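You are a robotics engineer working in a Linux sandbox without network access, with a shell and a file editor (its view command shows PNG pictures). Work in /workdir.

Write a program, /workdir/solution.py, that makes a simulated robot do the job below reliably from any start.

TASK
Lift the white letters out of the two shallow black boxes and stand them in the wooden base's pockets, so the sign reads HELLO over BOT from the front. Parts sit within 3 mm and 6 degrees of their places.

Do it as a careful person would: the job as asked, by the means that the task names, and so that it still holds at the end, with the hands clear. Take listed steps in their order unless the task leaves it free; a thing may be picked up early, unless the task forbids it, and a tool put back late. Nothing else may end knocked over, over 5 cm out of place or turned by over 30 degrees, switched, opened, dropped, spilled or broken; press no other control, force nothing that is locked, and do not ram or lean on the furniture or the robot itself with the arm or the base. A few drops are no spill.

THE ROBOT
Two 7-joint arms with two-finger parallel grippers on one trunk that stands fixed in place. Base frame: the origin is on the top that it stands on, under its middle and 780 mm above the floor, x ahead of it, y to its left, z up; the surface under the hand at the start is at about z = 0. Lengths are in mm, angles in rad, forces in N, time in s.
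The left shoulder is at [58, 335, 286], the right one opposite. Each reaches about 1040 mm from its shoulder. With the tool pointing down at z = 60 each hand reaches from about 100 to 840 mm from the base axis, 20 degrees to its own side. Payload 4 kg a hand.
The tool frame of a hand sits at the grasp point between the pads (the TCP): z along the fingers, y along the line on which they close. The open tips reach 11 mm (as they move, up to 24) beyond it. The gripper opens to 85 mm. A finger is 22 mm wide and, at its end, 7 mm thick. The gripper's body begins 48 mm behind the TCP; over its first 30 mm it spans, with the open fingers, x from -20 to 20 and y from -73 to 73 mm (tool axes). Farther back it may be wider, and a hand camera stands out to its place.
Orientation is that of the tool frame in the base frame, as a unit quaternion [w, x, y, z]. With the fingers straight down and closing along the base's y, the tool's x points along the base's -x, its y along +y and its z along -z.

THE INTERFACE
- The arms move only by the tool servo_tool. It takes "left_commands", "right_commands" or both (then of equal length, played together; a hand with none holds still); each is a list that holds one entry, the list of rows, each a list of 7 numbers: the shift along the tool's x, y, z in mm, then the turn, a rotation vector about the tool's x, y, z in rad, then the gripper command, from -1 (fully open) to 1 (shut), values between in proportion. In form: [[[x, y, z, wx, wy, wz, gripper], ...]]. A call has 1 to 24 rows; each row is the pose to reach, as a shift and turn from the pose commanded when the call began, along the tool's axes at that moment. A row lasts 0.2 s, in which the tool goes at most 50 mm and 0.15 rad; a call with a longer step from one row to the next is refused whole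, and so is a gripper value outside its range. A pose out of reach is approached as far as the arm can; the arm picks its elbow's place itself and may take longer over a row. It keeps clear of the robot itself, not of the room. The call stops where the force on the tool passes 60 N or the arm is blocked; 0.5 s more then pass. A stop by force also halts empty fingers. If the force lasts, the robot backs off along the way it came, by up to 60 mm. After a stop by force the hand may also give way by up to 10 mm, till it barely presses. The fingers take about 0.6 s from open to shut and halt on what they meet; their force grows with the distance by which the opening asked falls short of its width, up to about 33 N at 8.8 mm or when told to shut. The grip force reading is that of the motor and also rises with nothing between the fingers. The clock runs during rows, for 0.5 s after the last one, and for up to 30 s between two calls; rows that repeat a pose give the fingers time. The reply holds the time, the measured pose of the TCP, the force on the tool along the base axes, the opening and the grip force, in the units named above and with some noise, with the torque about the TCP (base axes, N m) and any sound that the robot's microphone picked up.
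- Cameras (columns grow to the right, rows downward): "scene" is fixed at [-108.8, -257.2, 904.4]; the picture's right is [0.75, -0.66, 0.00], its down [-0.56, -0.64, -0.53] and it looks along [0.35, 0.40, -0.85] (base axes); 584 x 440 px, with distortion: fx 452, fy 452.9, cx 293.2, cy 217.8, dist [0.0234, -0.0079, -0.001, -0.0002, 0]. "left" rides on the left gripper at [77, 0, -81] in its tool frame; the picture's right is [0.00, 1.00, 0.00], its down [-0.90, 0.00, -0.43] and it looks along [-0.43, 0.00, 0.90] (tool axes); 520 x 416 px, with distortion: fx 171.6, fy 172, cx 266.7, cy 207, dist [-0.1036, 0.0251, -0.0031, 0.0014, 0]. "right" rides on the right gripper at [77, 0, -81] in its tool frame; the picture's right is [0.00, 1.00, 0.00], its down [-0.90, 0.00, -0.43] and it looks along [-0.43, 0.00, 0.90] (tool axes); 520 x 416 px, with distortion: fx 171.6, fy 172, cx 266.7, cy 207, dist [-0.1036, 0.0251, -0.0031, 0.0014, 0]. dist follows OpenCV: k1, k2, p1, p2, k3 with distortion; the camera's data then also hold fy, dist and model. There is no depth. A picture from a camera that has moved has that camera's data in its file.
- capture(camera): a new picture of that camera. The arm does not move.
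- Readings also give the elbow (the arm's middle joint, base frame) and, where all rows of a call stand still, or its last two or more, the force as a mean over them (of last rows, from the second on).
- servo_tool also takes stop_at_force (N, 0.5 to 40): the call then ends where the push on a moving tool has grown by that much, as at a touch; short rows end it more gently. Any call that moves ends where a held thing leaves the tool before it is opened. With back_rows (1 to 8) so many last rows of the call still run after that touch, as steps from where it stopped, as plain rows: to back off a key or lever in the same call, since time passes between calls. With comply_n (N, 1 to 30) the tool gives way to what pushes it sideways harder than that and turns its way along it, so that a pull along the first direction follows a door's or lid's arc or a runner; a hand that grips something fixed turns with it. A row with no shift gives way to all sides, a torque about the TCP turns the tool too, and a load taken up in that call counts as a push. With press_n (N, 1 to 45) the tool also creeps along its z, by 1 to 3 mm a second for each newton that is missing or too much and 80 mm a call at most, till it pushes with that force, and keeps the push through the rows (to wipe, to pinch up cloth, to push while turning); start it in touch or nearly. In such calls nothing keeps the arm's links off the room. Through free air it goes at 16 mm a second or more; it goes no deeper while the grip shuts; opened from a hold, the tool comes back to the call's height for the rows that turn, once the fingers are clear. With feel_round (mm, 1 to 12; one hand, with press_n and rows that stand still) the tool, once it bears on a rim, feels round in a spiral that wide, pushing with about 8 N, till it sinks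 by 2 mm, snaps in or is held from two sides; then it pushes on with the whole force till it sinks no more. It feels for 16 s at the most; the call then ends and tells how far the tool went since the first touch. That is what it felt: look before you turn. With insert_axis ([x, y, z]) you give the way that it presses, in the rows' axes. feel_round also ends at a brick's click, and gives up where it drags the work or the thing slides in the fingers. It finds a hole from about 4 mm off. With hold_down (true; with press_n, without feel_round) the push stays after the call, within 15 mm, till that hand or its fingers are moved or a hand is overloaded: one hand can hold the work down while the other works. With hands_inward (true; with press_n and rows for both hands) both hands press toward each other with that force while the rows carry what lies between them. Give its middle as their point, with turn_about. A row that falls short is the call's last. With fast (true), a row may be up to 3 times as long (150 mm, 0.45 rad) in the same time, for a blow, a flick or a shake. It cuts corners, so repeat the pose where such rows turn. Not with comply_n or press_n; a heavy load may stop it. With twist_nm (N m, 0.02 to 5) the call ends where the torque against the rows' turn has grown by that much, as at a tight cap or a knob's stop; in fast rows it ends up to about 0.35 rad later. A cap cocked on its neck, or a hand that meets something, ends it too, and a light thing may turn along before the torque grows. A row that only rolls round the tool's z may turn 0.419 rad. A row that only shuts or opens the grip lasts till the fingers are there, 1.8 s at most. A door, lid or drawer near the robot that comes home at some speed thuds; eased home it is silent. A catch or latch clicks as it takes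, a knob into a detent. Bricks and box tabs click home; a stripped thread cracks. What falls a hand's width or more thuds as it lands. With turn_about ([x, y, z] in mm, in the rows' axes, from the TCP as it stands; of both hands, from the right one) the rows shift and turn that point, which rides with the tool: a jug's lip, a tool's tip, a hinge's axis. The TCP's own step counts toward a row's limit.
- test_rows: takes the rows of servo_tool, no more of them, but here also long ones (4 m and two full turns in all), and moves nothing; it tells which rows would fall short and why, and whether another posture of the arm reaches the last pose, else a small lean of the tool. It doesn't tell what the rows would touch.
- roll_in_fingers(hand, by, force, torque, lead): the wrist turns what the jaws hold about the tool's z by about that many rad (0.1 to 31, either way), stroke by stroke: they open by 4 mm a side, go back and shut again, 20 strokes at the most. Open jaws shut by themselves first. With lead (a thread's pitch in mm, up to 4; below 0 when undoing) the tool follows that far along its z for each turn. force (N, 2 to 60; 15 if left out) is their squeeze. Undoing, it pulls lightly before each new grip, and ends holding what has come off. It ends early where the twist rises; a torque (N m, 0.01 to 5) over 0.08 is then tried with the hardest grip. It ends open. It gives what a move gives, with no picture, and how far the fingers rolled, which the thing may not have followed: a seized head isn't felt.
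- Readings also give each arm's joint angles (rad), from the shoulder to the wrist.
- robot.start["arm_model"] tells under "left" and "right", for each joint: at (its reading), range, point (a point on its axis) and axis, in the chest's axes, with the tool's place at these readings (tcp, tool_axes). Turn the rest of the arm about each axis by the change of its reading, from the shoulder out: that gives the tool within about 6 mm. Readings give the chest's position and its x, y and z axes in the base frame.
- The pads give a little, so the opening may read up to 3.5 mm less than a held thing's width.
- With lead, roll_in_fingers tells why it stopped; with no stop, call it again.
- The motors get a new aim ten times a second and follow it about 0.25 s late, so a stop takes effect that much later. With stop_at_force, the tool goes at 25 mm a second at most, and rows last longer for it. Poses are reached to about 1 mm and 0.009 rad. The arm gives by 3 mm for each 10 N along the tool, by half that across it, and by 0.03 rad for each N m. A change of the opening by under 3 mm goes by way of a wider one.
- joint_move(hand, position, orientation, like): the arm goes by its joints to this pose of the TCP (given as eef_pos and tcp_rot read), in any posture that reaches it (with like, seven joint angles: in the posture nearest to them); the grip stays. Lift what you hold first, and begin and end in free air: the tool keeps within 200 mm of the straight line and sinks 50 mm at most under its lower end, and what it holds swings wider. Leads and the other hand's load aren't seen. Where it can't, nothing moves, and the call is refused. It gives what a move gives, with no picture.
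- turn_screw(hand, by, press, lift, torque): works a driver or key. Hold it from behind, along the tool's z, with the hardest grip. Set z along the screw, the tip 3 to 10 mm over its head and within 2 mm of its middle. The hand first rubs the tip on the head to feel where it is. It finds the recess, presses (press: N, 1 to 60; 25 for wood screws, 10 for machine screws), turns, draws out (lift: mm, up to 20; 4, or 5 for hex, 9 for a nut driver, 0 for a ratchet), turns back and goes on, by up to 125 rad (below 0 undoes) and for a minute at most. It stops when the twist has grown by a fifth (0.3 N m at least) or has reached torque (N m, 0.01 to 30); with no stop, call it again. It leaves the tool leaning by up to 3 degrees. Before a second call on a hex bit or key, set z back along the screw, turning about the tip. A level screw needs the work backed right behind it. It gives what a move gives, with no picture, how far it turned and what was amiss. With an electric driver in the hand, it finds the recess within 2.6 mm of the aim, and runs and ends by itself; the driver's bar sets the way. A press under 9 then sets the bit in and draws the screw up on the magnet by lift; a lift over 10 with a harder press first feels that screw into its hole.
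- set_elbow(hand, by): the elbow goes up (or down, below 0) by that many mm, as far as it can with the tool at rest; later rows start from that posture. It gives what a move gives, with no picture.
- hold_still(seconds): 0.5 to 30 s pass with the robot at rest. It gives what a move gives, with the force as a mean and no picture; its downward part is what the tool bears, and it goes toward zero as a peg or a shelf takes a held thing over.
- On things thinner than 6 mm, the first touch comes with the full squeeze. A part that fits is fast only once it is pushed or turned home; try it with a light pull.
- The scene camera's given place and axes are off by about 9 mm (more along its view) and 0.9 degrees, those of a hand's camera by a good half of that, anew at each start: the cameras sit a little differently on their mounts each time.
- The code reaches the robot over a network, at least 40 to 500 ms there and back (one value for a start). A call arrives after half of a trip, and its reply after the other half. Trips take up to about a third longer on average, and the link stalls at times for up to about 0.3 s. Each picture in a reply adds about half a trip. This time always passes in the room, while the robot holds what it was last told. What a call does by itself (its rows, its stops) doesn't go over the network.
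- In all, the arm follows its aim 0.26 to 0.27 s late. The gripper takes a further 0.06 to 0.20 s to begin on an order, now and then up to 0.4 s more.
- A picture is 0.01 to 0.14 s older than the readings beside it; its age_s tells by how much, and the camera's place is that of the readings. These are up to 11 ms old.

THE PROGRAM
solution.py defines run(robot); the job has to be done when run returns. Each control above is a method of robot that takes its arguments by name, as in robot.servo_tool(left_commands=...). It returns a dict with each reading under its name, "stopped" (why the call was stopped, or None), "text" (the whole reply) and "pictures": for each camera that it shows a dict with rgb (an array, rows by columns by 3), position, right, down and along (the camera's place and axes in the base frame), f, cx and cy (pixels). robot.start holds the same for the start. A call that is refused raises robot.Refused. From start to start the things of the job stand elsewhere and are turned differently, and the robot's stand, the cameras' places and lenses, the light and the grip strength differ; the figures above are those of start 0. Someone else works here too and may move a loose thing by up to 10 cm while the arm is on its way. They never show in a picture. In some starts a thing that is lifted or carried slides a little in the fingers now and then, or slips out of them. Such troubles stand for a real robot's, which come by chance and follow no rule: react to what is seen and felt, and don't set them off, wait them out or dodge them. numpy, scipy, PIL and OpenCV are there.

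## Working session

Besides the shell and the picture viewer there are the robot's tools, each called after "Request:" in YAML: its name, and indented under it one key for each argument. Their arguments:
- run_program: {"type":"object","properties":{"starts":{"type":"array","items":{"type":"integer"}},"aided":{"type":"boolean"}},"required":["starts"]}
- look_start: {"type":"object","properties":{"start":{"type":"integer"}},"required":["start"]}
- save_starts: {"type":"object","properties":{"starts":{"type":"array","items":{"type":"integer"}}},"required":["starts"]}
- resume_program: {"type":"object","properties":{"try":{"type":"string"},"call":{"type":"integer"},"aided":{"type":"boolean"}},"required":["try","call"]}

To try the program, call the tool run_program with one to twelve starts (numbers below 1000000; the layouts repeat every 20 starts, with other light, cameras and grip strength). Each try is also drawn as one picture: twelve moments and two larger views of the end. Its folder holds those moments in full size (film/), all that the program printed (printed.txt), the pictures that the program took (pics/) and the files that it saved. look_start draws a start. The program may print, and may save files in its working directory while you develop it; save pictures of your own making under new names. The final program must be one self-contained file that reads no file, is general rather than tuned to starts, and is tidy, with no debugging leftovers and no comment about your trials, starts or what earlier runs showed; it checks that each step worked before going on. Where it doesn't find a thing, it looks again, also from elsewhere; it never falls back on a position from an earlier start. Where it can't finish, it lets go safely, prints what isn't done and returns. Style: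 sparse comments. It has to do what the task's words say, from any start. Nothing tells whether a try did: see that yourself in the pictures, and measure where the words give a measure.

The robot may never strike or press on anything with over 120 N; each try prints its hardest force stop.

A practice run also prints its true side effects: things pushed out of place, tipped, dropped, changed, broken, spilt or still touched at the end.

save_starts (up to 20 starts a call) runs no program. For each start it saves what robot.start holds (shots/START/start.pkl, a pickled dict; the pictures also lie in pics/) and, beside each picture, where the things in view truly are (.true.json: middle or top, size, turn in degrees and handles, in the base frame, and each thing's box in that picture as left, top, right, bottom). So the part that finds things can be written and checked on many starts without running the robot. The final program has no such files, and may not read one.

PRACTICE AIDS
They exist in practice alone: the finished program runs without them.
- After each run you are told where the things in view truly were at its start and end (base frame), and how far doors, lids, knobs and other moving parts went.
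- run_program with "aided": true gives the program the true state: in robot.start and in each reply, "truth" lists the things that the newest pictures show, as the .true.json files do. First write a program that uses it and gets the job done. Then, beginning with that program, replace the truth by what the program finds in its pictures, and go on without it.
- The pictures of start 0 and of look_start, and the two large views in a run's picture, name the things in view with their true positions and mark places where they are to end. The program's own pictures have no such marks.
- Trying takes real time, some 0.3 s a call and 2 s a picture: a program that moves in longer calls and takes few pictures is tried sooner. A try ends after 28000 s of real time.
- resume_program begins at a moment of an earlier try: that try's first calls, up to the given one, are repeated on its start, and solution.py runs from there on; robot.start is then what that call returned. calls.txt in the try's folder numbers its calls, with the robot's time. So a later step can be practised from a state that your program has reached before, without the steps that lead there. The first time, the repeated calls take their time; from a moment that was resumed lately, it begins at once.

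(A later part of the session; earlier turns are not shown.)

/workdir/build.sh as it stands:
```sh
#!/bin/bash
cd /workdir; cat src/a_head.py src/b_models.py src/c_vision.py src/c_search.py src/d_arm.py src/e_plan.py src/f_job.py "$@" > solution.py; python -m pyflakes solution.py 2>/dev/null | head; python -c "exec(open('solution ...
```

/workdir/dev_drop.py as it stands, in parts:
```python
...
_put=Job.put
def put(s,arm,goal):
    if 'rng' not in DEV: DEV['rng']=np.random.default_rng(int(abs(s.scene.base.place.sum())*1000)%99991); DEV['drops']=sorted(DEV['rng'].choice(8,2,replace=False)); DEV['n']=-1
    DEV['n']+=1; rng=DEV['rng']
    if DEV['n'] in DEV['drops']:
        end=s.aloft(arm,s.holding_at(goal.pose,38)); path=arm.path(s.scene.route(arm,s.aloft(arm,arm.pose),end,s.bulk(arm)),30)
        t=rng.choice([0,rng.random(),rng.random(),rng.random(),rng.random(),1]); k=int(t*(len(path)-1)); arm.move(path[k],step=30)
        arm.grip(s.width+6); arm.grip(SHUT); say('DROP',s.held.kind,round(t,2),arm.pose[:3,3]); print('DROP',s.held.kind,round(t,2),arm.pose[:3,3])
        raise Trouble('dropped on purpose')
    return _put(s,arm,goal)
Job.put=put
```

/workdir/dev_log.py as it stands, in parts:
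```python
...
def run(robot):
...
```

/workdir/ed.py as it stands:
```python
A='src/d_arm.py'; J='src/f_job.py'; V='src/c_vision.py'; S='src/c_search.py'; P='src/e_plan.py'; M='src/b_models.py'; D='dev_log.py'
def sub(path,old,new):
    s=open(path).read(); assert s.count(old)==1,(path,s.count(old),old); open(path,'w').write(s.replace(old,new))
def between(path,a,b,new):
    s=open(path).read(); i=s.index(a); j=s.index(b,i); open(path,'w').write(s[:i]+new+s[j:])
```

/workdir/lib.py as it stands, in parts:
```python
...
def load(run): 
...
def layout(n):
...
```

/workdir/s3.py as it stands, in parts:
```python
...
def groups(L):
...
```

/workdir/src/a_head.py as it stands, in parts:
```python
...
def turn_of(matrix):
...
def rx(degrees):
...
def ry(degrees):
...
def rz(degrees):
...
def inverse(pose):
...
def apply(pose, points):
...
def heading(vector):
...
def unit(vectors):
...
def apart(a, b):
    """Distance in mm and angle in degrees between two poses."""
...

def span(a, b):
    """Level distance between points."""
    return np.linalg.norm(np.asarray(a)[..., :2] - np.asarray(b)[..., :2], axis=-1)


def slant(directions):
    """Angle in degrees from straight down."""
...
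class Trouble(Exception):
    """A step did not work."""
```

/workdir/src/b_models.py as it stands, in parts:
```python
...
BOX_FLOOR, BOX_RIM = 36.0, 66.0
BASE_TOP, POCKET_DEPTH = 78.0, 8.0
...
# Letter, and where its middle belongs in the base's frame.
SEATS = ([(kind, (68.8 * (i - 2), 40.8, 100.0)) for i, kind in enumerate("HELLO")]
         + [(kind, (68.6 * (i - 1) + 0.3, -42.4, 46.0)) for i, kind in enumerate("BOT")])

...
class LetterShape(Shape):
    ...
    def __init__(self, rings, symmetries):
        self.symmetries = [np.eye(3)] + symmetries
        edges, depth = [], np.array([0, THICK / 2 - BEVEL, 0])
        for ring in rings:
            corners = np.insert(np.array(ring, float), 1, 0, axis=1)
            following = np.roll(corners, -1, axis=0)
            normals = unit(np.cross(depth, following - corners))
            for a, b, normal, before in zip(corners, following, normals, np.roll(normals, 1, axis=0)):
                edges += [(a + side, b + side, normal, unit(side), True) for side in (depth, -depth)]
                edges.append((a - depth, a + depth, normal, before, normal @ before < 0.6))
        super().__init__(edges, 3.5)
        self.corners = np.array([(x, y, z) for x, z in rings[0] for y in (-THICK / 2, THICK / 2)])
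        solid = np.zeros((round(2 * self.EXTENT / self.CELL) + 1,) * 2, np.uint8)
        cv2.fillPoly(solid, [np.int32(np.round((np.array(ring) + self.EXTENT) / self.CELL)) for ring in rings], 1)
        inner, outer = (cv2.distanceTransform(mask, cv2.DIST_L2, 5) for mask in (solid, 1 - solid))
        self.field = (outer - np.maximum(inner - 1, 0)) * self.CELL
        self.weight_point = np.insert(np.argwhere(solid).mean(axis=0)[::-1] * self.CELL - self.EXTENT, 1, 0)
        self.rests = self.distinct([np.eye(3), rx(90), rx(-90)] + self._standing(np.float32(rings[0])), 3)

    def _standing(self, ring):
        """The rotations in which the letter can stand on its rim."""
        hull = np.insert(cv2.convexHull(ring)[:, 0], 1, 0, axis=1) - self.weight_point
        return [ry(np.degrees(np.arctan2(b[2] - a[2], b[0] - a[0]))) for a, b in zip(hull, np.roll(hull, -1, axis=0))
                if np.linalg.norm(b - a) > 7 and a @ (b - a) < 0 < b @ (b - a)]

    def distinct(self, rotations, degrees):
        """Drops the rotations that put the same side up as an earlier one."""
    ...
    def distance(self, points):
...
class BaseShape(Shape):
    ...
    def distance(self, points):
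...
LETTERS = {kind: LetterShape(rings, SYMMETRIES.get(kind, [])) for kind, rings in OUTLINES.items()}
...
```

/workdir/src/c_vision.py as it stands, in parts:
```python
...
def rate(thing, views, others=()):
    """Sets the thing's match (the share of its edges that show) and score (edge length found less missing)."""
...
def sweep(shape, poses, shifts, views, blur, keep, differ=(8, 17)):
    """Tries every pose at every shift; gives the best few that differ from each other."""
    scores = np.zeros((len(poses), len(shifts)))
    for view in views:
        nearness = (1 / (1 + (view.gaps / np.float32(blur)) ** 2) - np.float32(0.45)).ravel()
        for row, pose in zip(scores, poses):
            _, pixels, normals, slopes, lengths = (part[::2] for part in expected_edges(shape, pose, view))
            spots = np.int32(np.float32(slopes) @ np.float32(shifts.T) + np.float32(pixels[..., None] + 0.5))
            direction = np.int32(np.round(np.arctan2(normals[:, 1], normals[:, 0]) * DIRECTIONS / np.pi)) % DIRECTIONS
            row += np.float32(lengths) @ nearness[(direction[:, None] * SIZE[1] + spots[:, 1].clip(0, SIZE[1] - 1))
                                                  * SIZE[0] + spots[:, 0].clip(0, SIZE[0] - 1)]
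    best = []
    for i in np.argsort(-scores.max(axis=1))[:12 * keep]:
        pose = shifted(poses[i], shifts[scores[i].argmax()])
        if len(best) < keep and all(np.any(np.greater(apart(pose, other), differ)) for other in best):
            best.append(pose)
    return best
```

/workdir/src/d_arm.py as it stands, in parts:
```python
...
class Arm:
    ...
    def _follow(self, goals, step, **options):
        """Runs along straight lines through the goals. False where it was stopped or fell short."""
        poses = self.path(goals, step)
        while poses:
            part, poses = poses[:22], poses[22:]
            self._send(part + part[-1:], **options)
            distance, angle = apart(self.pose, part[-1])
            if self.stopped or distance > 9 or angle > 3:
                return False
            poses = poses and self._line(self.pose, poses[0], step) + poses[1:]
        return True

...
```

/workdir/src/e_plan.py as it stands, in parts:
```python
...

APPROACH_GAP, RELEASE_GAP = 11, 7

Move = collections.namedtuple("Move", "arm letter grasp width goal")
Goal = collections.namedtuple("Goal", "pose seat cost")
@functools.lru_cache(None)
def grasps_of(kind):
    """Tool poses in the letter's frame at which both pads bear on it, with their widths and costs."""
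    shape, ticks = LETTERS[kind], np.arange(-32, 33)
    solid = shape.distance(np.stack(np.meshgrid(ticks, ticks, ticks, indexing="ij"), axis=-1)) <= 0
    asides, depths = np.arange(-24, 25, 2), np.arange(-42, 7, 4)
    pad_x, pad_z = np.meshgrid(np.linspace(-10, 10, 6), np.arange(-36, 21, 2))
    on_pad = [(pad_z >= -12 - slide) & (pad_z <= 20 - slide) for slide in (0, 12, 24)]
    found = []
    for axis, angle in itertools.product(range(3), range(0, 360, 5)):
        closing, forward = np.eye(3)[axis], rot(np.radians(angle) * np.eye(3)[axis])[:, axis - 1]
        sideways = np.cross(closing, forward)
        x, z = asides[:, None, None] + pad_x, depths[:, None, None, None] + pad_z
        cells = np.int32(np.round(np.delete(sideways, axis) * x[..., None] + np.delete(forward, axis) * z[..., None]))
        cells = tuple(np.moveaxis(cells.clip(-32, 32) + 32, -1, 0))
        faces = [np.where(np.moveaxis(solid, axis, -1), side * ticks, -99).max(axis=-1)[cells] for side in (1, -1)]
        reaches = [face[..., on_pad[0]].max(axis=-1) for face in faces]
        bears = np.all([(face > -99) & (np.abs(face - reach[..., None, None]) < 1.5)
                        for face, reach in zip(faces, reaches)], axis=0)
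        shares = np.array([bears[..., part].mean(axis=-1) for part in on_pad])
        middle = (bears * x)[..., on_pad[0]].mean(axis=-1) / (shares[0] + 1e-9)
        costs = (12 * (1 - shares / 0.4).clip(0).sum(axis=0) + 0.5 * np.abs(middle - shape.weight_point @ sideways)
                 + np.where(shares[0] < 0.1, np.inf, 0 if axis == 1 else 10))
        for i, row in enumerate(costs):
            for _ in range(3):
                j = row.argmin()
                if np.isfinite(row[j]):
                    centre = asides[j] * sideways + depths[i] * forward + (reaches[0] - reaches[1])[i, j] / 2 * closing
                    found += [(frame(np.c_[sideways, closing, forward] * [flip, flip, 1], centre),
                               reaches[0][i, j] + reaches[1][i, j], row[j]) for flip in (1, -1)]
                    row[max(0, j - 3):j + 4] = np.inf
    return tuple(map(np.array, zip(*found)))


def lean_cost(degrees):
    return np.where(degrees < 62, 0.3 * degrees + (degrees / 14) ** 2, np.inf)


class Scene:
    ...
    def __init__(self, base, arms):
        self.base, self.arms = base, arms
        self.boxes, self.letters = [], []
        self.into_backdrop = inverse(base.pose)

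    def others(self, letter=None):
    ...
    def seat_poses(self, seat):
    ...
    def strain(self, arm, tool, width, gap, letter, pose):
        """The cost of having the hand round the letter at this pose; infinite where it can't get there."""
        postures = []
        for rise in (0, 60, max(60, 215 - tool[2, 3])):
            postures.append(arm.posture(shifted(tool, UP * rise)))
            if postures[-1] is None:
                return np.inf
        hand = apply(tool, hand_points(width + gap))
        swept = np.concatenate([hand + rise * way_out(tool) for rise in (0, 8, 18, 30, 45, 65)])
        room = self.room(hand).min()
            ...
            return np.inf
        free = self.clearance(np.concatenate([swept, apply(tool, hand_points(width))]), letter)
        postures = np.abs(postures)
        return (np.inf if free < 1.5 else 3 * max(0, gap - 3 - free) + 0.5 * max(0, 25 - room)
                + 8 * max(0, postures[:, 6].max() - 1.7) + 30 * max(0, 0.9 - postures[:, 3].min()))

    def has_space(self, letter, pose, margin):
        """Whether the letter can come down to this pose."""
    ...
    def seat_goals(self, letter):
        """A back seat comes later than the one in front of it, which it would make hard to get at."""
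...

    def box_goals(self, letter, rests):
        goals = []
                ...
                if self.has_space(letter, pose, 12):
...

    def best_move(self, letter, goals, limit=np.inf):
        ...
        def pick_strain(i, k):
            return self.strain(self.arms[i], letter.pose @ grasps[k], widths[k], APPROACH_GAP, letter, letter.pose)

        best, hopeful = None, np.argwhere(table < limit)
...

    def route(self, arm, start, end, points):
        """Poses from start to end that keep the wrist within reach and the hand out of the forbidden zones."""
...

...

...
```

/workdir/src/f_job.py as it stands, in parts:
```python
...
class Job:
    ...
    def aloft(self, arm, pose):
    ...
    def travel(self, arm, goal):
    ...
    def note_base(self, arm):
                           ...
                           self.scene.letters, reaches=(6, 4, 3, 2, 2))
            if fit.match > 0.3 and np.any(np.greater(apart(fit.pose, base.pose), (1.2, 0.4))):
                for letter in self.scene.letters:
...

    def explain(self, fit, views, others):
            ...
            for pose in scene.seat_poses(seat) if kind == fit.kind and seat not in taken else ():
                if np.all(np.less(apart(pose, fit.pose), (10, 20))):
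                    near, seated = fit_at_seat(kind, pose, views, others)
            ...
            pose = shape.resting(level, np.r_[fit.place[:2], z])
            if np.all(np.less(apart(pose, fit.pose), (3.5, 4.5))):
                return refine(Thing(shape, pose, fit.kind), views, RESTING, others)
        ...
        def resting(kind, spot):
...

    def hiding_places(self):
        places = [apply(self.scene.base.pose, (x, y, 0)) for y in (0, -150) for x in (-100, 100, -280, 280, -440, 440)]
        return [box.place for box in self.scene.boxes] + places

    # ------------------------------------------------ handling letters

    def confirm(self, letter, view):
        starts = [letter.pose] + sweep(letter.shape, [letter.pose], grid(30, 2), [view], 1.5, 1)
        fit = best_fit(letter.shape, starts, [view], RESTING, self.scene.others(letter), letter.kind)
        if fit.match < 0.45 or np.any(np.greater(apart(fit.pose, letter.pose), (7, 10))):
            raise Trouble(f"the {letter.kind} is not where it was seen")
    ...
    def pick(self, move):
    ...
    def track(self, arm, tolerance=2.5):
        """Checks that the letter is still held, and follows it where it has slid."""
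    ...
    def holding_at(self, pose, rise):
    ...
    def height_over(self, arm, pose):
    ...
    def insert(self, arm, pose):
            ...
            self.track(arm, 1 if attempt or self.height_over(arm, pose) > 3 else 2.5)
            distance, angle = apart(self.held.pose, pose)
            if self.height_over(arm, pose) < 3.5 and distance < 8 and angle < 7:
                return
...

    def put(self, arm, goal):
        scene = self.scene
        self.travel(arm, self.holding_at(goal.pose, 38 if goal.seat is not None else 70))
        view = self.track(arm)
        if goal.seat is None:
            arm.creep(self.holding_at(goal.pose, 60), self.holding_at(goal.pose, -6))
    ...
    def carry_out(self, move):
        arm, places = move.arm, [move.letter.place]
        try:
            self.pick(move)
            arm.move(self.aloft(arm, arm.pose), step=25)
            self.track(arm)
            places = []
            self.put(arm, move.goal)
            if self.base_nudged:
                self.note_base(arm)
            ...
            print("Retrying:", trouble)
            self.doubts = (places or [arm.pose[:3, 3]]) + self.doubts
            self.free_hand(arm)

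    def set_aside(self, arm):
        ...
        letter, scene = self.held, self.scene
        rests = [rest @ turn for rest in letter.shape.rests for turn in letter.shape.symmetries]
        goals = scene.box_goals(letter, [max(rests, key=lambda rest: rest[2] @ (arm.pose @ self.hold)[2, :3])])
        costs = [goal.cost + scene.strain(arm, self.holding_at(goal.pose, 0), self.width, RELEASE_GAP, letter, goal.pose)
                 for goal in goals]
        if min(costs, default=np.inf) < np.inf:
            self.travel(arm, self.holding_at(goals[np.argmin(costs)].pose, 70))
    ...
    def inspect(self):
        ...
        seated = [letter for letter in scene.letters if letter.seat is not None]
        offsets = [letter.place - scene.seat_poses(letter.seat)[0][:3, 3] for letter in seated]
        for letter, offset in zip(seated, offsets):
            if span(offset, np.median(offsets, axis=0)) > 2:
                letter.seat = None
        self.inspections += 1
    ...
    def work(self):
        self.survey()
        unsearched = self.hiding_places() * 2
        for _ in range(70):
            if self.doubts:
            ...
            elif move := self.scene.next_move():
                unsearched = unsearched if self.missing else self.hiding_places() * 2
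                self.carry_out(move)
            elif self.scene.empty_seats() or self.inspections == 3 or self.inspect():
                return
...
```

View /workdir/o1.png

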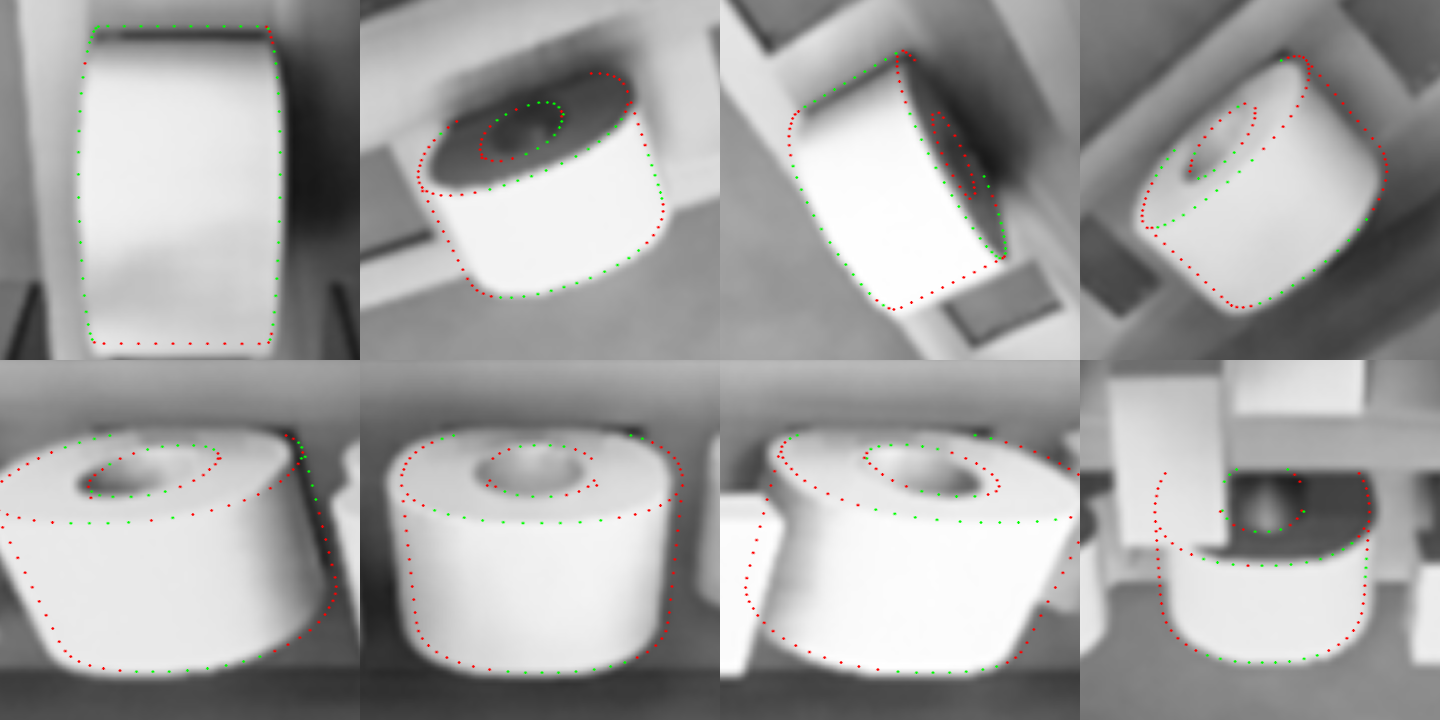

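```bash
cd /workdir && cat > i1.py <<'E'
from lib import *
import re
for d in sorted(glob.glob('runs/010_*')+glob.glob('runs/011_*')):
    L=pickle.load(open(d+'/log.pkl','rb')); B=L[-1]['base']; del L
    lines=open(d+'/trace.txt').read().split('\n'); groups=[]; cur=[]
    for ln in lines:
        m=re.match(r'\s+recheck (\w) \[(.*)\] (\d) True',ln)
        if m: cur.append((int(m[3]),np.array(m[2].split(),float)))
        else:
            if len(cur)==8: groups.append(cur)
            cur=[]
    for g in groups:
        g.sort(key=lambda x:x[0]); off=np.array([apply(inverse(B),p)-SEATS[s][1] for s,p in g])[:,:2]; med=np.median(off,axis=0)
        print(d[-3:],med.round(1),' '.join('%s%4.1f/%3.1f'%(SEATS[s][0],o[0],np.hypot(*o)) for (s,_),o in zip(g,off-med)))
E
python i1.py
```

```text
314 [-0.2 -0.1] H-1.0/1.1 E-0.9/1.0 L 0.1/0.2 L 0.8/1.0 O 1.2/1.5 B 0.1/0.5 O-0.1/0.2 T-0.2/0.5
315 [-0.2  0.2] H 0.1/0.3 E-0.1/0.8 L 0.1/0.1 L-0.5/0.5 O 1.7/1.8 B-0.7/0.7 O 0.5/0.6 T-0.5/0.5
316 [-0.1 -0.1] H-0.0/0.7 E 0.1/0.9 L 0.2/0.2 L 1.5/1.5 O-1.5/1.9 B-0.6/0.8 O-0.7/0.7 T 0.0/0.1
318 [-0.2 -0.1] H-0.4/0.6 E 0.6/0.7 L 0.4/0.9 L-0.1/0.7 O-0.0/0.1 B-0.1/0.3 O 0.0/0.2 T 0.0/0.1
319 [-0.3  0.1] H 0.8/1.0 E-0.4/0.5 L-0.0/0.6 L 0.0/0.5 O 0.1/0.5 B-1.4/1.5 O 0.4/0.5 T-0.4/1.0
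400 [0.9 0.6] H-0.1/0.3 E-0.3/0.5 L-0.2/0.3 L 0.5/0.5 O 1.2/1.2 B-1.3/1.3 O 0.7/0.9 T 0.1/0.3
402 [-0.6  0.2] H-0.7/0.9 E 0.0/0.8 L 0.3/0.6 L 1.2/1.5 O 0.6/0.9 B-0.2/0.2 O-0.8/0.8 T-0.0/0.1
403 [ 0.3 -0.3] H-1.2/1.2 E-1.2/1.2 L 0.0/0.7 L 0.9/0.9 O 0.1/0.1 B-1.3/1.3 O-0.0/0.1 T 0.6/1.1
405 [-0.4 -0.1] H-0.8/0.8 E-0.2/0.8 L 0.6/0.8 L 0.3/0.3 O-0.5/0.6 B-0.0/0.0 O 0.3/0.3 T 0.0/0.8
408 [ 0.  -0.2] H-1.0/1.0 E 0.0/0.8 L-0.7/0.7 L 0.9/0.9 O-0.6/0.6 B-0.0/0.0 O 0.2/0.2 T 0.6/0.6
412 [-0.2  0. ] H 0.2/0.2 E-0.3/0.6 L-0.3/0.6 L 1.1/1.1 O 0.3/0.5 B-1.2/1.3 O 0.5/0.6 T-0.2/0.9
415 [0.5 0.3] H-0.6/0.7 E-0.1/0.1 L-1.4/1.5 L-0.2/0.5 O 0.1/0.7 B 1.2/1.2 O 2.4/2.4 T 0.5/0.7
415 [0.3 0.3] H-0.6/0.7 E-0.0/0.2 L-1.2/1.2 L 0.0/0.5 O 0.5/0.8 B 1.5/1.6 O-1.0/1.1 T 0.7/1.0
418 [-0.1 -0.6] H-1.1/1.1 E 0.2/0.4 L 0.5/0.6 L-0.5/0.5 O-0.2/0.3 B-1.6/1.8 O 0.2/0.6 T 1.1/1.4
```

```bash
cd /workdir && grep -h "==" runs/010_*/trace.txt | awk '{l=$NF; if (l>35) print}' | cut -c1-160 | sort | uniq -c | sort -rn | head -50; cat ev.py; cat runs/010_start312/printed.txt | sort | uniq -c
```

```text
      1    == right O [77.  45.  30.2] -> 4 [ 355.1 -108.   100. ] grasp [ -4.8   0.  -13.2] 34 lean 42.0
      1    == right O [ 216.  -339.5   66.7] -> None [275.2 341.8  65.9] grasp [-6.2  0.  -5.4] 34 lean 48.0
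      1    == right L [ 313.2 -276.1   47.6] -> None [251.5 394.3  66. ] grasp [-37.4   0.   19.3] 34 lean 62.0
      1    == left T [265.3 392.5  57.2] -> 7 [272.5  11.2  46. ] grasp [-10.5   0.   41.4] 34 lean 44.0
      1    == left L [320.2 348.5  50.5] -> None [322.  346.5  66. ] grasp [-29.    0.    9.8] 34 lean 61.0
import sys,pickle,re
run=sys.argv[1]; L=pickle.load(open(run+'/log.pkl','rb')); byn={l['n']:l for l in L}
n=0; last=None; lim=int(sys.argv[2]) if len(sys.argv)>2 else 60; k=0; on=False
for line in open(run+'/trace.txt'):
    m=re.match(r'(\d+) ',line)
    if m: n=int(m[1]); continue
    w=line.split()[0]
    if w=='DROP': on=True
    if w in('hold','recheck','base') or not on: continue
    if w=='found':
        T={(t['name'][-1],*t['centre'],t['yaw'],t['tilt']) for l in L if n-6<=l['n']<=n+1 for t in l['truth'] or [] if t['size'][1]==34 and t['name'][-1] in 'helobt' and (t['tilt'] or t['centre'][2] not in(46,100,66))}
        line=line.rstrip()[-200:]+' TRUTH '+str(T)
    print(n,line.strip()[:330]); k+=1
    if k>lim: break
      1 DROP E 0.79 [292.5 166.  244.1]
      1 DROP L 0.7 [309.9 119.6 205.9]
      1 Not done: the L of HELLO
      2 Retrying: dropped on purpose
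      1 Retrying: the L is not where it was seen
      1 calls 1111 pics 358 cpu 3468 feels 0 presses 1
```

View /workdir/d_390.png

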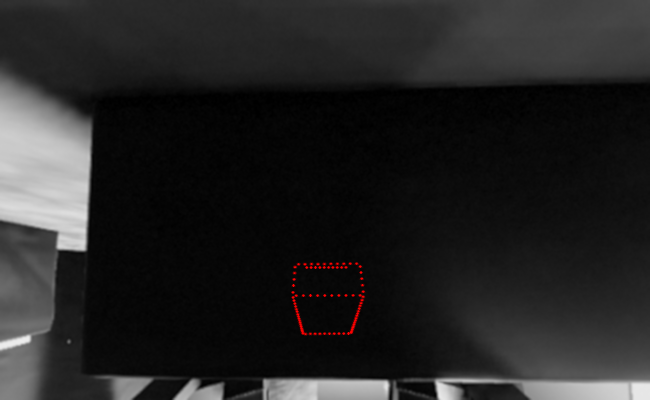

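```bash
cd /workdir && cp -r src src_v11 && python - <<'E'
from ed import *
sub(M,'''SEATS = ([(kind, (68.8 * (i - 2), 40.8, 100.0)) for i, kind in enumerate("HELLO")]
         + [(kind, (68.6 * (i - 1) + 0.3, -42.4, 46.0)) for i, kind in enumerate("BOT")])''',
'''SEATS = ([(kind, (68.8 * (i - 2), 40.8, 100.0)) for i, kind in enumerate("HELLO")]
         + [(kind, (68.7 * (i - 1), -42.4, 46.0)) for i, kind in enumerate("BOT")])''')
sub(M,'''        self.rests = self.distinct([np.eye(3), rx(90), rx(-90)] + self._standing(np.float32(rings[0])), 3)

    def _standing(self, ring):
        """The rotations in which the letter can stand on its rim."""
        hull = np.insert(cv2.convexHull(ring)[:, 0], 1, 0, axis=1) - self.weight_point
        return [ry(np.degrees(np.arctan2(b[2] - a[2], b[0] - a[0]))) for a, b in zip(hull, np.roll(hull, -1, axis=0))
                if np.linalg.norm(b - a) > 7 and a @ (b - a) < 0 < b @ (b - a)]
''','''        self.rests, self.steady_rests = (self._rests(np.float32(rings[0]), margin) for margin in (0, 6))

    def _rests(self, ring, margin):
        """The rotations in which the letter lies flat, or stands with its weight this far inside its footing."""
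        hull = np.insert(cv2.convexHull(ring)[:, 0], 1, 0, axis=1) - self.weight_point
        standing = [ry(np.degrees(np.arctan2(b[2] - a[2], b[0] - a[0]))) for a, b in zip(hull, np.roll(hull, -1, 0))
                    if np.linalg.norm(b - a) > 7 and min(-a @ unit(b - a), b @ unit(b - a)) > margin]
        return self.distinct([np.eye(3), rx(90), rx(-90)] + standing, 3)
''')
sub(P,'''APPROACH_GAP, RELEASE_GAP = 11, 7
''','''APPROACH_GAP, RELEASE_GAP = 11, 7
REGRASP_COST = 40
''')
sub(P,'def grasps_of(kind):','def grasps_of(kind, step=5, depths_each=3):')
sub(P,'range(0, 360, 5)):\n        closing','range(0, 360, step)):\n        closing')
sub(P,'for _ in range(3):\n                j = row','for _ in range(depths_each):\n                j = row')
sub(P,'''def lean_cost(degrees):
    return np.where(degrees < 62, 0.3 * degrees + (degrees / 14) ** 2, np.inf)
''','''def lean_costs(grasps, pose, seat=None, steepest=73):
    """How awkward each grasp is for a letter at this pose. Into a seat it goes held by its faces."""
    lean = slant(grasps[:, :3, 2] @ pose[:3, :3].T)
    fits = lean < steepest if seat is None else (lean < 32) & (np.abs(grasps[:, 1, 1]) > 0.9)
    return np.where(fits, 0.3 * lean + (lean / 14) ** 2, np.inf)
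''')
between(P,'    def box_goals(','    def route(','''    def box_goals(self, letter, box, rests):
        """Poses at the box's freest spot."""
        spots = apply(box.pose, [(*spot, BOX_FLOOR) for spot in itertools.product((0, -38, 38), repeat=2)])
        spot = max(spots, key=lambda spot: min([110] + [span(spot, other.place) for other in self.letters
                                                       if other is not letter]) - 0.3 * span(spot, box.place))
        poses = [letter.shape.resting(rz(yaw) @ rest, spot) for rest in rests for yaw in range(0, 360, 30)]
        return [Goal(pose, None, 0.03 * span(spot, letter.place)) for pose in poses if self.has_space(letter, pose, 12)]

    def staging_goals(self, letter, box):
        """Poses in the box from which new grasps lead on to a seat, each with the cost of these moves."""
        arm = min(self.arms, key=lambda arm: span(box.place, arm.shoulder))
        grasps, widths, costs = grasps_of(letter.kind, 10, 1)

        def efforts(goal):
            row = lean_costs(grasps, goal.pose, goal.seat, 66)
            for k in np.flatnonzero(row + costs < 75):
                yield row[k] + self.strain(arm, goal.pose @ grasps[k], widths[k], APPROACH_GAP, letter, goal.pose)

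        stages, seats = self.box_goals(letter, box, letter.shape.steady_rests), self.seat_goals(letter)
        if not stages or not seats:
            return []
        table = np.array([efforts(goal) for goal in stages])
        onward = np.min([efforts(goal) + goal.cost for goal in seats], axis=0)
        for _ in range(4):
            values = REGRASP_COST + (table + costs + onward).min(axis=1)
            onward = np.minimum(onward, (table + values[:, None]).min(axis=0))
        return [goal._replace(cost=goal.cost + value) for goal, value in zip(stages, values) if value < np.inf]

    def best_move(self, letter, goals, limit=np.inf, steepest=73):
        """The cheapest way to bring the letter to one of the goals with one grasp, and its cost."""
        grasps, widths, costs = grasps_of(letter.kind)
        costs = costs + lean_costs(grasps, letter.pose, steepest=steepest)
        table = np.full((len(self.arms), len(goals), len(grasps)), np.inf)
        for j, goal in enumerate(goals):
            table[:, j] = costs + goal.cost + lean_costs(grasps, goal.pose, goal.seat)
        for part, arm in zip(table, self.arms):
            part += 12 * arm.parked + 0.08 * span(letter.place, arm.shoulder)

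        @functools.lru_cache(None)
        def pick_strain(i, k):
            tool = letter.pose @ grasps[k]
            return (self.strain(self.arms[i], tool, widths[k], APPROACH_GAP, letter, letter.pose)
                    + 30 * sum(np.all(np.less(apart(tool, failed), (15, 20))) for failed in self.failed_grasps))

        best, hopeful = None, np.argwhere(table < limit)
        for i, j, k in hopeful[np.argsort(table[table < limit])].tolist():
            if table[i, j, k] >= limit:
                break
            cost, pose = table[i, j, k] + pick_strain(i, k), goals[j].pose
            if cost < limit:
                cost += self.strain(self.arms[i], pose @ grasps[k], widths[k], RELEASE_GAP, letter, pose)
            if cost < limit:
                best, limit = Move(self.arms[i], letter, grasps[k], widths[k], goals[j]), cost
        return best, limit

    def plain_move(self, letters):
        """The best move that takes one of these letters straight to a seat."""
        best, limit = None, np.inf
        for letter in letters:
            move, limit = self.best_move(letter, self.seat_goals(letter), limit, 50)
            best = move or best
        return best

    def staged_move(self, letters):
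        """The first move of a way to a seat that may set a letter down in a box for a new grasp."""
        for letter in letters:
            for box in sorted(self.boxes, key=lambda box: span(box.place, letter.place)):
                if move := self.best_move(letter, self.seat_goals(letter) + self.staging_goals(letter, box))[0]:
                    return move
        return None

    def next_move(self):
        """Letters that lie on or at the base come first, before others hem them in."""
        loose = [letter for letter in self.letters if letter.seat is None]
        strays = [letter for letter in loose if self.base.distance(letter.place * [1, 1, 0]) < 70]
        return (self.plain_move(strays) or self.staged_move(strays) or self.plain_move(loose)
                or self.staged_move([letter for letter in loose if letter not in strays]))

''')
sub(P,'''            row = lean_costs(grasps, goal.pose, goal.seat, 66)
            for k in np.flatnonzero(row + costs < 75):
                yield row[k] + self.strain(arm, goal.pose @ grasps[k], widths[k], APPROACH_GAP, letter, goal.pose)
''','''            row = lean_costs(grasps, goal.pose, goal.seat, 68)
            for k in np.flatnonzero(row < np.inf):
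                row[k] += self.strain(arm, goal.pose @ grasps[k], widths[k], APPROACH_GAP, letter, goal.pose)
            return row
''')
sub(P,"        self.boxes, self.letters = [], []\n","        self.boxes, self.letters, self.failed_grasps = [], [], []\n")
E
cat > g1.py <<'E'
from lib import *
for k in LETTERS:
    t=time.time(); g=grasps_of(k,10,1); print(k,len(g[0]),np.percentile(g[2],[10,25,50,75,90]),round(time.time()-t,1),len(LETTERS[k].rests),[turn_of(r).round(2).tolist() for r in LETTERS[k].steady_rests])
sc=layout(17); L=[l for l in sc.letters if l.kind=='B'][0]; sc.letters=[L]
box=min(sc.boxes,key=lambda b:span(b.place,L.place))
import cProfile
cProfile.run('G=sc.staging_goals(L,box)',sort='cumtime',filename='prof'); import pstats; pstats.Stats('prof').sort_stats('cumtime').print_stats(14)
for g in G: print(g.pose[2,:3].round(2),round(heading(g.pose[:3,0])),round(g.cost),end='; ')
E
python g1.py
```

```text
H 2752 [ 0.33 10.02 17.11 27.48 37.73] 0.6 4 [[0.0, 0.0, 0.0], [1.57, 0.0, 0.0], [0.0, 1.57, 0.0], [0.0, 3.14, 0.0]]
E 2702 [ 0.32 10.18 19.53 29.64 39.11] 0.5 6 [[0.0, 0.0, 0.0], [1.57, 0.0, 0.0], [-1.57, -0.0, -0.0], [0.0, 1.59, 0.0], [0.0, 3.14, 0.0], [-0.0, -1.57, -0.0]]
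L 2648 [ 3.32 12.35 20.34 30.77 38.96] 0.5 6 [[0.0, 0.0, 0.0], [1.57, 0.0, 0.0], [-1.57, -0.0, -0.0], [0.0, 2.13, 0.0], [-0.0, -1.57, -0.0]]
O 2436 [ 2.46 10.01 17.09 28.93 39.41] 0.5 8 [[0.0, 0.0, 0.0], [1.57, 0.0, 0.0]]
B 2614 [ 0.25 10.11 19.07 31.21 39.81] 0.5 6 [[0.0, 0.0, 0.0], [1.57, 0.0, 0.0], [-1.57, -0.0, -0.0], [0.0, 1.75, 0.0], [0.0, 3.14, 0.0], [-0.0, -1.57, -0.0]]
T 2720 [ 0.95 11.   19.54 32.23 39.76] 0.5 4 [[0.0, 0.0, 0.0], [1.57, 0.0, 0.0], [0.0, 1.21, 0.0], [0.0, 3.14, 0.0]]
Wed Dec 23 00:24:52 2026    prof

         8129086 function calls (8129078 primitive calls) in 44.706 seconds

   Ordered by: cumulative time
   List reduced from 123 to 14 due to restriction <14>

   ncalls  tottime  percall  cumtime  percall filename:lineno(function)
        1    0.000    0.000   44.706   44.706 {built-in method builtins.exec}
        1    0.000    0.000   44.706   44.706 <string>:1(<module>)
        1    0.004    0.004   44.706   44.706 <string>:934(staging_goals)
       73    0.295    0.004   44.690    0.612 <string>:939(efforts)
    45662    1.914    0.000   44.384    0.001 <string>:886(strain)
    18384    2.272    0.000   16.446    0.001 <string>:863(clearance)
    87694    5.349    0.000   13.025    0.000 <string>:679(posture)
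   735390   12.297    0.000   12.297    0.000 {method 'reduce' of 'numpy.ufunc' objects}
   129372    1.417    0.000    9.939    0.000 <string>:125(outside)
    55152    0.100    0.000    9.590    0.000 <string>:264(distance)
   110304    1.525    0.000    7.850    0.000 <string>:130(block)
    36768    0.138    0.000    6.980    0.000 <string>:244(distance)
   144036    0.245    0.000    6.156    0.000 <string>:18(rot)


[0. 0. 1.] 0 86; [0. 0. 1.] 30 86; [0. 0. 1.] 60 84; [0. 0. 1.] 90 80; [0. 0. 1.] 120 78; [0. 0. 1.] 150 78; [0. 0. 1.] 180 78; [0. 0. 1.] -150 78; [0. 0. 1.] -120 78; [0. 0. 1.] -90 78; [0. 0. 1.] -60 79; [0. 0. 1.] -30 83; [0. 1. 0.] 0 214; [0. 1. 0.] 30 213; [0. 1. 0.] 60 213; [0. 1. 0.] 90 232; [0. 1. 0.] 120 219; [0. 1. 0.] 150 223; [0. 1. 0.] 180 213; [0. 1. 0.] -150 219; [0. 1. 0.] -120 274; [0. 1. 0.] -90 274; [0. 1. 0.] -60 274; [0. 1. 0.] -30 274; [ 0. -1.  0.] 0 213; [ 0. -1.  0.] 30 219; [ 0. -1.  0.] 60 274; [ 0. -1.  0.] 90 274; [ 0. -1.  0.] 120 274; [ 0. -1.  0.] 150 274; [ 0. -1.  0.] 180 213; [ 0. -1.  0.] -150 219; [ 0. -1.  0.] -120 221; [ 0. -1.  0.] -90 222; [ 0. -1.  0.] -60 219; [ 0. -1.  0.] -30 225; [-0.98  0.   -0.17] 180 233; [-0.98  0.   -0.17] -150 233; [-0.98  0.   -0.17] -120 233; [-0.98  0.   -0.17] -90 194; [-0.98  0.   -0.17] -60 205; [-0.98  0.   -0.17] -30 231; [-0.98  0.   -0.17] 0 231; [-0.98  0.   -0.17] 30 231; [-0.98  0.   -0.17] 60 231; [-0.98  0.   -0.17] 90 191; [-0.98  0.   -0.17] 120 204; [-0.98  0.   -0.17] 150 205; [-0.  0. -1.] 180 283; [-0.  0. -1.] -150 281; [-0.  0. -1.] -120 293; [-0.  0. -1.] -90 281; [-0.  0. -1.] -60 281; [-0.  0. -1.] -30 288; [-0.  0. -1.] 0 307; [-0.  0. -1.] 30 303; [-0.  0. -1.] 60 297; [-0.  0. -1.] 90 281; [-0.  0. -1.] 120 281; [-0.  0. -1.] 150 281; [1. 0. 0.] 0 222; [1.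 0. 0.] 30 222; [1. 0. 0.] 60 222; [1. 0. 0.] 90 188; [1. 0. 0.] 120 182; [1. 0. 0.] 150 182; [1. 0. 0.] 180 197; [1. 0. 0.] -150 192; [1. 0. 0.] -120 198; [1. 0. 0.] -90 182; [1. 0. 0.] -60 192; [1. 0. 0.] -30 222; 
```

```bash
cd /workdir && python - <<'E'
from ed import *
sub(P,'''            tool = letter.pose @ grasps[k]
            return (self.strain(self.arms[i], tool, widths[k], APPROACH_GAP, letter, letter.pose)
                    + 30 * sum(np.all(np.less(apart(tool, failed), (15, 20))) for failed in self.failed_grasps))
''','''            return self.strain(self.arms[i], letter.pose @ grasps[k], widths[k], APPROACH_GAP, letter, letter.pose)
''')
sub(P,'''        postures = np.abs(postures)
        return (np.inf if free < 1.5 else 3 * max(0, gap - 3 - free) + 0.5 * max(0, 25 - room)
''','''        postures, failures = np.abs(postures), sum(close(tool, failed, 15, 20) for failed in self.failed_grasps)
        return (np.inf if free < 1.5 else 3 * max(0, gap - 3 - free) + 0.5 * max(0, 25 - room) + 12 * failures
''')
sub(P,'[1, 1, 0]) < 70]','[1, 1, 0]) < 60]')
sub('src/a_head.py','''def span(a, b):''','''def close(a, b, distance, degrees):
    return np.all(np.less(apart(a, b), (distance, degrees)))


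def span(a, b):''')
sub(V,'all(np.any(np.greater(apart(pose, other), differ)) for other in best)','not any(close(pose, other, *differ) for other in best)')
sub(J,'np.any(np.greater(apart(fit.pose, base.pose), (1.2, 0.4)))','not close(fit.pose, base.pose, 1.2, 0.4)')
sub(J,'np.all(np.less(apart(pose, fit.pose), (10, 20)))','close(pose, fit.pose, 10, 20)')
sub(J,'np.all(np.less(apart(pose, fit.pose), (3.5, 4.5)))','close(pose, fit.pose, 3.5, 4.5)')
sub(J,'''    def confirm(self, letter, view):
        starts''','''    def confirm(self, letter, view):
        if view.pose[2, 3] < BASE_TOP or rate(letter, [view], self.scene.others(letter)).seen < 60:
            return
        starts''')
sub(J,'np.any(np.greater(apart(fit.pose, letter.pose), (7, 10)))','not close(fit.pose, letter.pose, 7, 10)')
sub(J,'''            distance, angle = apart(self.held.pose, pose)
            if self.height_over(arm, pose) < 3.5 and distance < 8 and angle < 7:''','''            if self.height_over(arm, pose) < 3.5 and close(self.held.pose, pose, 8, 7):''')
sub(A,'''            distance, angle = apart(self.pose, part[-1])
            if self.stopped or distance > 9 or angle > 3:''','''            if self.stopped or not close(self.pose, part[-1], 9, 3):''')
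sub(J,'''    def hiding_places(self):
        places = [apply(self.scene.base.pose, (x, y, 0)) for y in (0, -150) for x in (-100, 100, -280, 280, -440, 440)]
        return [box.place for box in self.scene.boxes] + places
''','''    def hiding_places(self, near):
        places = [apply(self.scene.base.pose, (x, y, 0)) for y in (0, -150) for x in (-100, 100, -280, 280, -440, 440)]
        return 2 * ([box.place for box in self.scene.boxes] + sorted(places, key=lambda place: span(place, near)))
''')
sub(J,"unsearched = self.hiding_places() * 2\n        for","unsearched = self.hiding_places(self.scene.base.place)\n        for")
sub(J,'''                unsearched = unsearched if self.missing else self.hiding_places() * 2
                self.carry_out(move)
''','''                all_found = not self.missing
                self.carry_out(move)
                unsearched = self.hiding_places(move.arm.pose[:3, 3]) if all_found else unsearched
''')
sub(J,'''    def put(self, arm, goal):
        scene = self.scene
        self.travel(arm, self.holding_at(goal.pose, 38 if goal.seat is not None else 70))
        view = self.track(arm)
''','''    def put_strain(self, arm, pose):
        return self.scene.strain(arm, self.holding_at(pose, 0), self.width, RELEASE_GAP, self.held, pose)

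    def check_hold(self, move):
        view = self.track(move.arm)
        if not close(inverse(self.hold), move.grasp, 12, 7) and self.put_strain(move.arm, move.goal.pose) == np.inf:
            raise Trouble(f"the {self.held.kind} has slid too far in the fingers")
        return view

    def put(self, move):
        arm, goal, scene = move.arm, move.goal, self.scene
        self.travel(arm, self.holding_at(goal.pose, 38 if goal.seat is not None else 70))
        view = self.check_hold(move)
''')
sub(J,'''        arm, places = move.arm, [move.letter.place]
        try:
            self.pick(move)
            arm.move(self.aloft(arm, arm.pose), step=25)
            self.track(arm)
            places = []
            self.put(arm, move.goal)
''','''        arm, start, carried = move.arm, move.letter.pose, False
        try:
            self.pick(move)
            arm.move(self.aloft(arm, arm.pose), step=25)
            self.check_hold(move)
            carried = True
            self.put(move)
''')
sub(J,'''            self.doubts = (places or [arm.pose[:3, 3]]) + self.doubts
''','''            self.scene.failed_grasps.append((move.goal.pose if carried else start) @ move.grasp)
            self.doubts.insert(0, (arm.pose if carried else start)[:3, 3])
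''')
sub(J,'''        goals = scene.box_goals(letter, [max(rests, key=lambda rest: rest[2] @ (arm.pose @ self.hold)[2, :3])])
        costs = [goal.cost + scene.strain(arm, self.holding_at(goal.pose, 0), self.width, RELEASE_GAP, letter, goal.pose)
                 for goal in goals]
''','''        rests.sort(key=lambda rest: -rest[2] @ (arm.pose @ self.hold)[2, :3])
        goals = [goal for box in scene.boxes for goal in scene.box_goals(letter, box, rests)]
        costs = [goal.cost + lean_costs(inverse(self.hold)[None], goal.pose)[0] + self.put_strain(arm, goal.pose)
                 + 0.3 * slant(-goal.pose[:3, 2]) for goal in goals]
''')
sub(J,'''        rests = [rest @ turn for rest in letter.shape.rests for turn in letter.shape.symmetries]
        rests.sort(key=lambda rest: -rest[2] @ (arm.pose @ self.hold)[2, :3])
''','''        rests = [rest @ turn for rest in letter.shape.steady_rests for turn in letter.shape.symmetries]
''')
sub(J,'''        offsets = [letter.place - scene.seat_poses(letter.seat)[0][:3, 3] for letter in seated]
        for letter, offset in zip(seated, offsets):
            if span(offset, np.median(offsets, axis=0)) > 2:
''','''        offsets = [apply(inverse(scene.seat_poses(letter.seat)[0]), letter.place)[0] for letter in seated]
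        for letter, offset in zip(seated, offsets):
            if abs(offset - np.median(offsets)) > 1.8:
''')
sub('dev_drop.py','def put(s,arm,goal):\n','def put(s,move):\n    arm,goal=move.arm,move.goal\n')
sub('dev_drop.py','_put(s,arm,goal)','_put(s,move)')
E
grep -n "np.greater\|np.less" src/*; grep -n "def set_aside" -A14 src/f_job.py
```

```text
src/a_head.py:74:    return np.all(np.less(apart(a, b), (distance, degrees)))
332:    def set_aside(self, arm):
333-        """Stands the held letter in a box, or where there is no way there, on what is below it."""
334-        letter, scene = self.held, self.scene
335-        rests = [rest @ turn for rest in letter.shape.steady_rests for turn in letter.shape.symmetries]
336-        goals = [goal for box in scene.boxes for goal in scene.box_goals(letter, box, rests)]
337-        costs = [goal.cost + lean_costs(inverse(self.hold)[None], goal.pose)[0] + self.put_strain(arm, goal.pose)
338-                 + 0.3 * slant(-goal.pose[:3, 2]) for goal in goals]
339-        if min(costs, default=np.inf) < np.inf:
340-            self.travel(arm, self.holding_at(goals[np.argmin(costs)].pose, 70))
341-        arm.creep(shifted(arm.pose, -UP * (apply(arm.pose @ self.hold, letter.shape.corners)[:, 2].min() + 5)))
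342-        self.doubts.append(self.let_go(arm).place)
343-
344-    def free_hand(self, arm):
345-        """Leaves the hand empty and above everything."""
346-        for _ in range(2):
```

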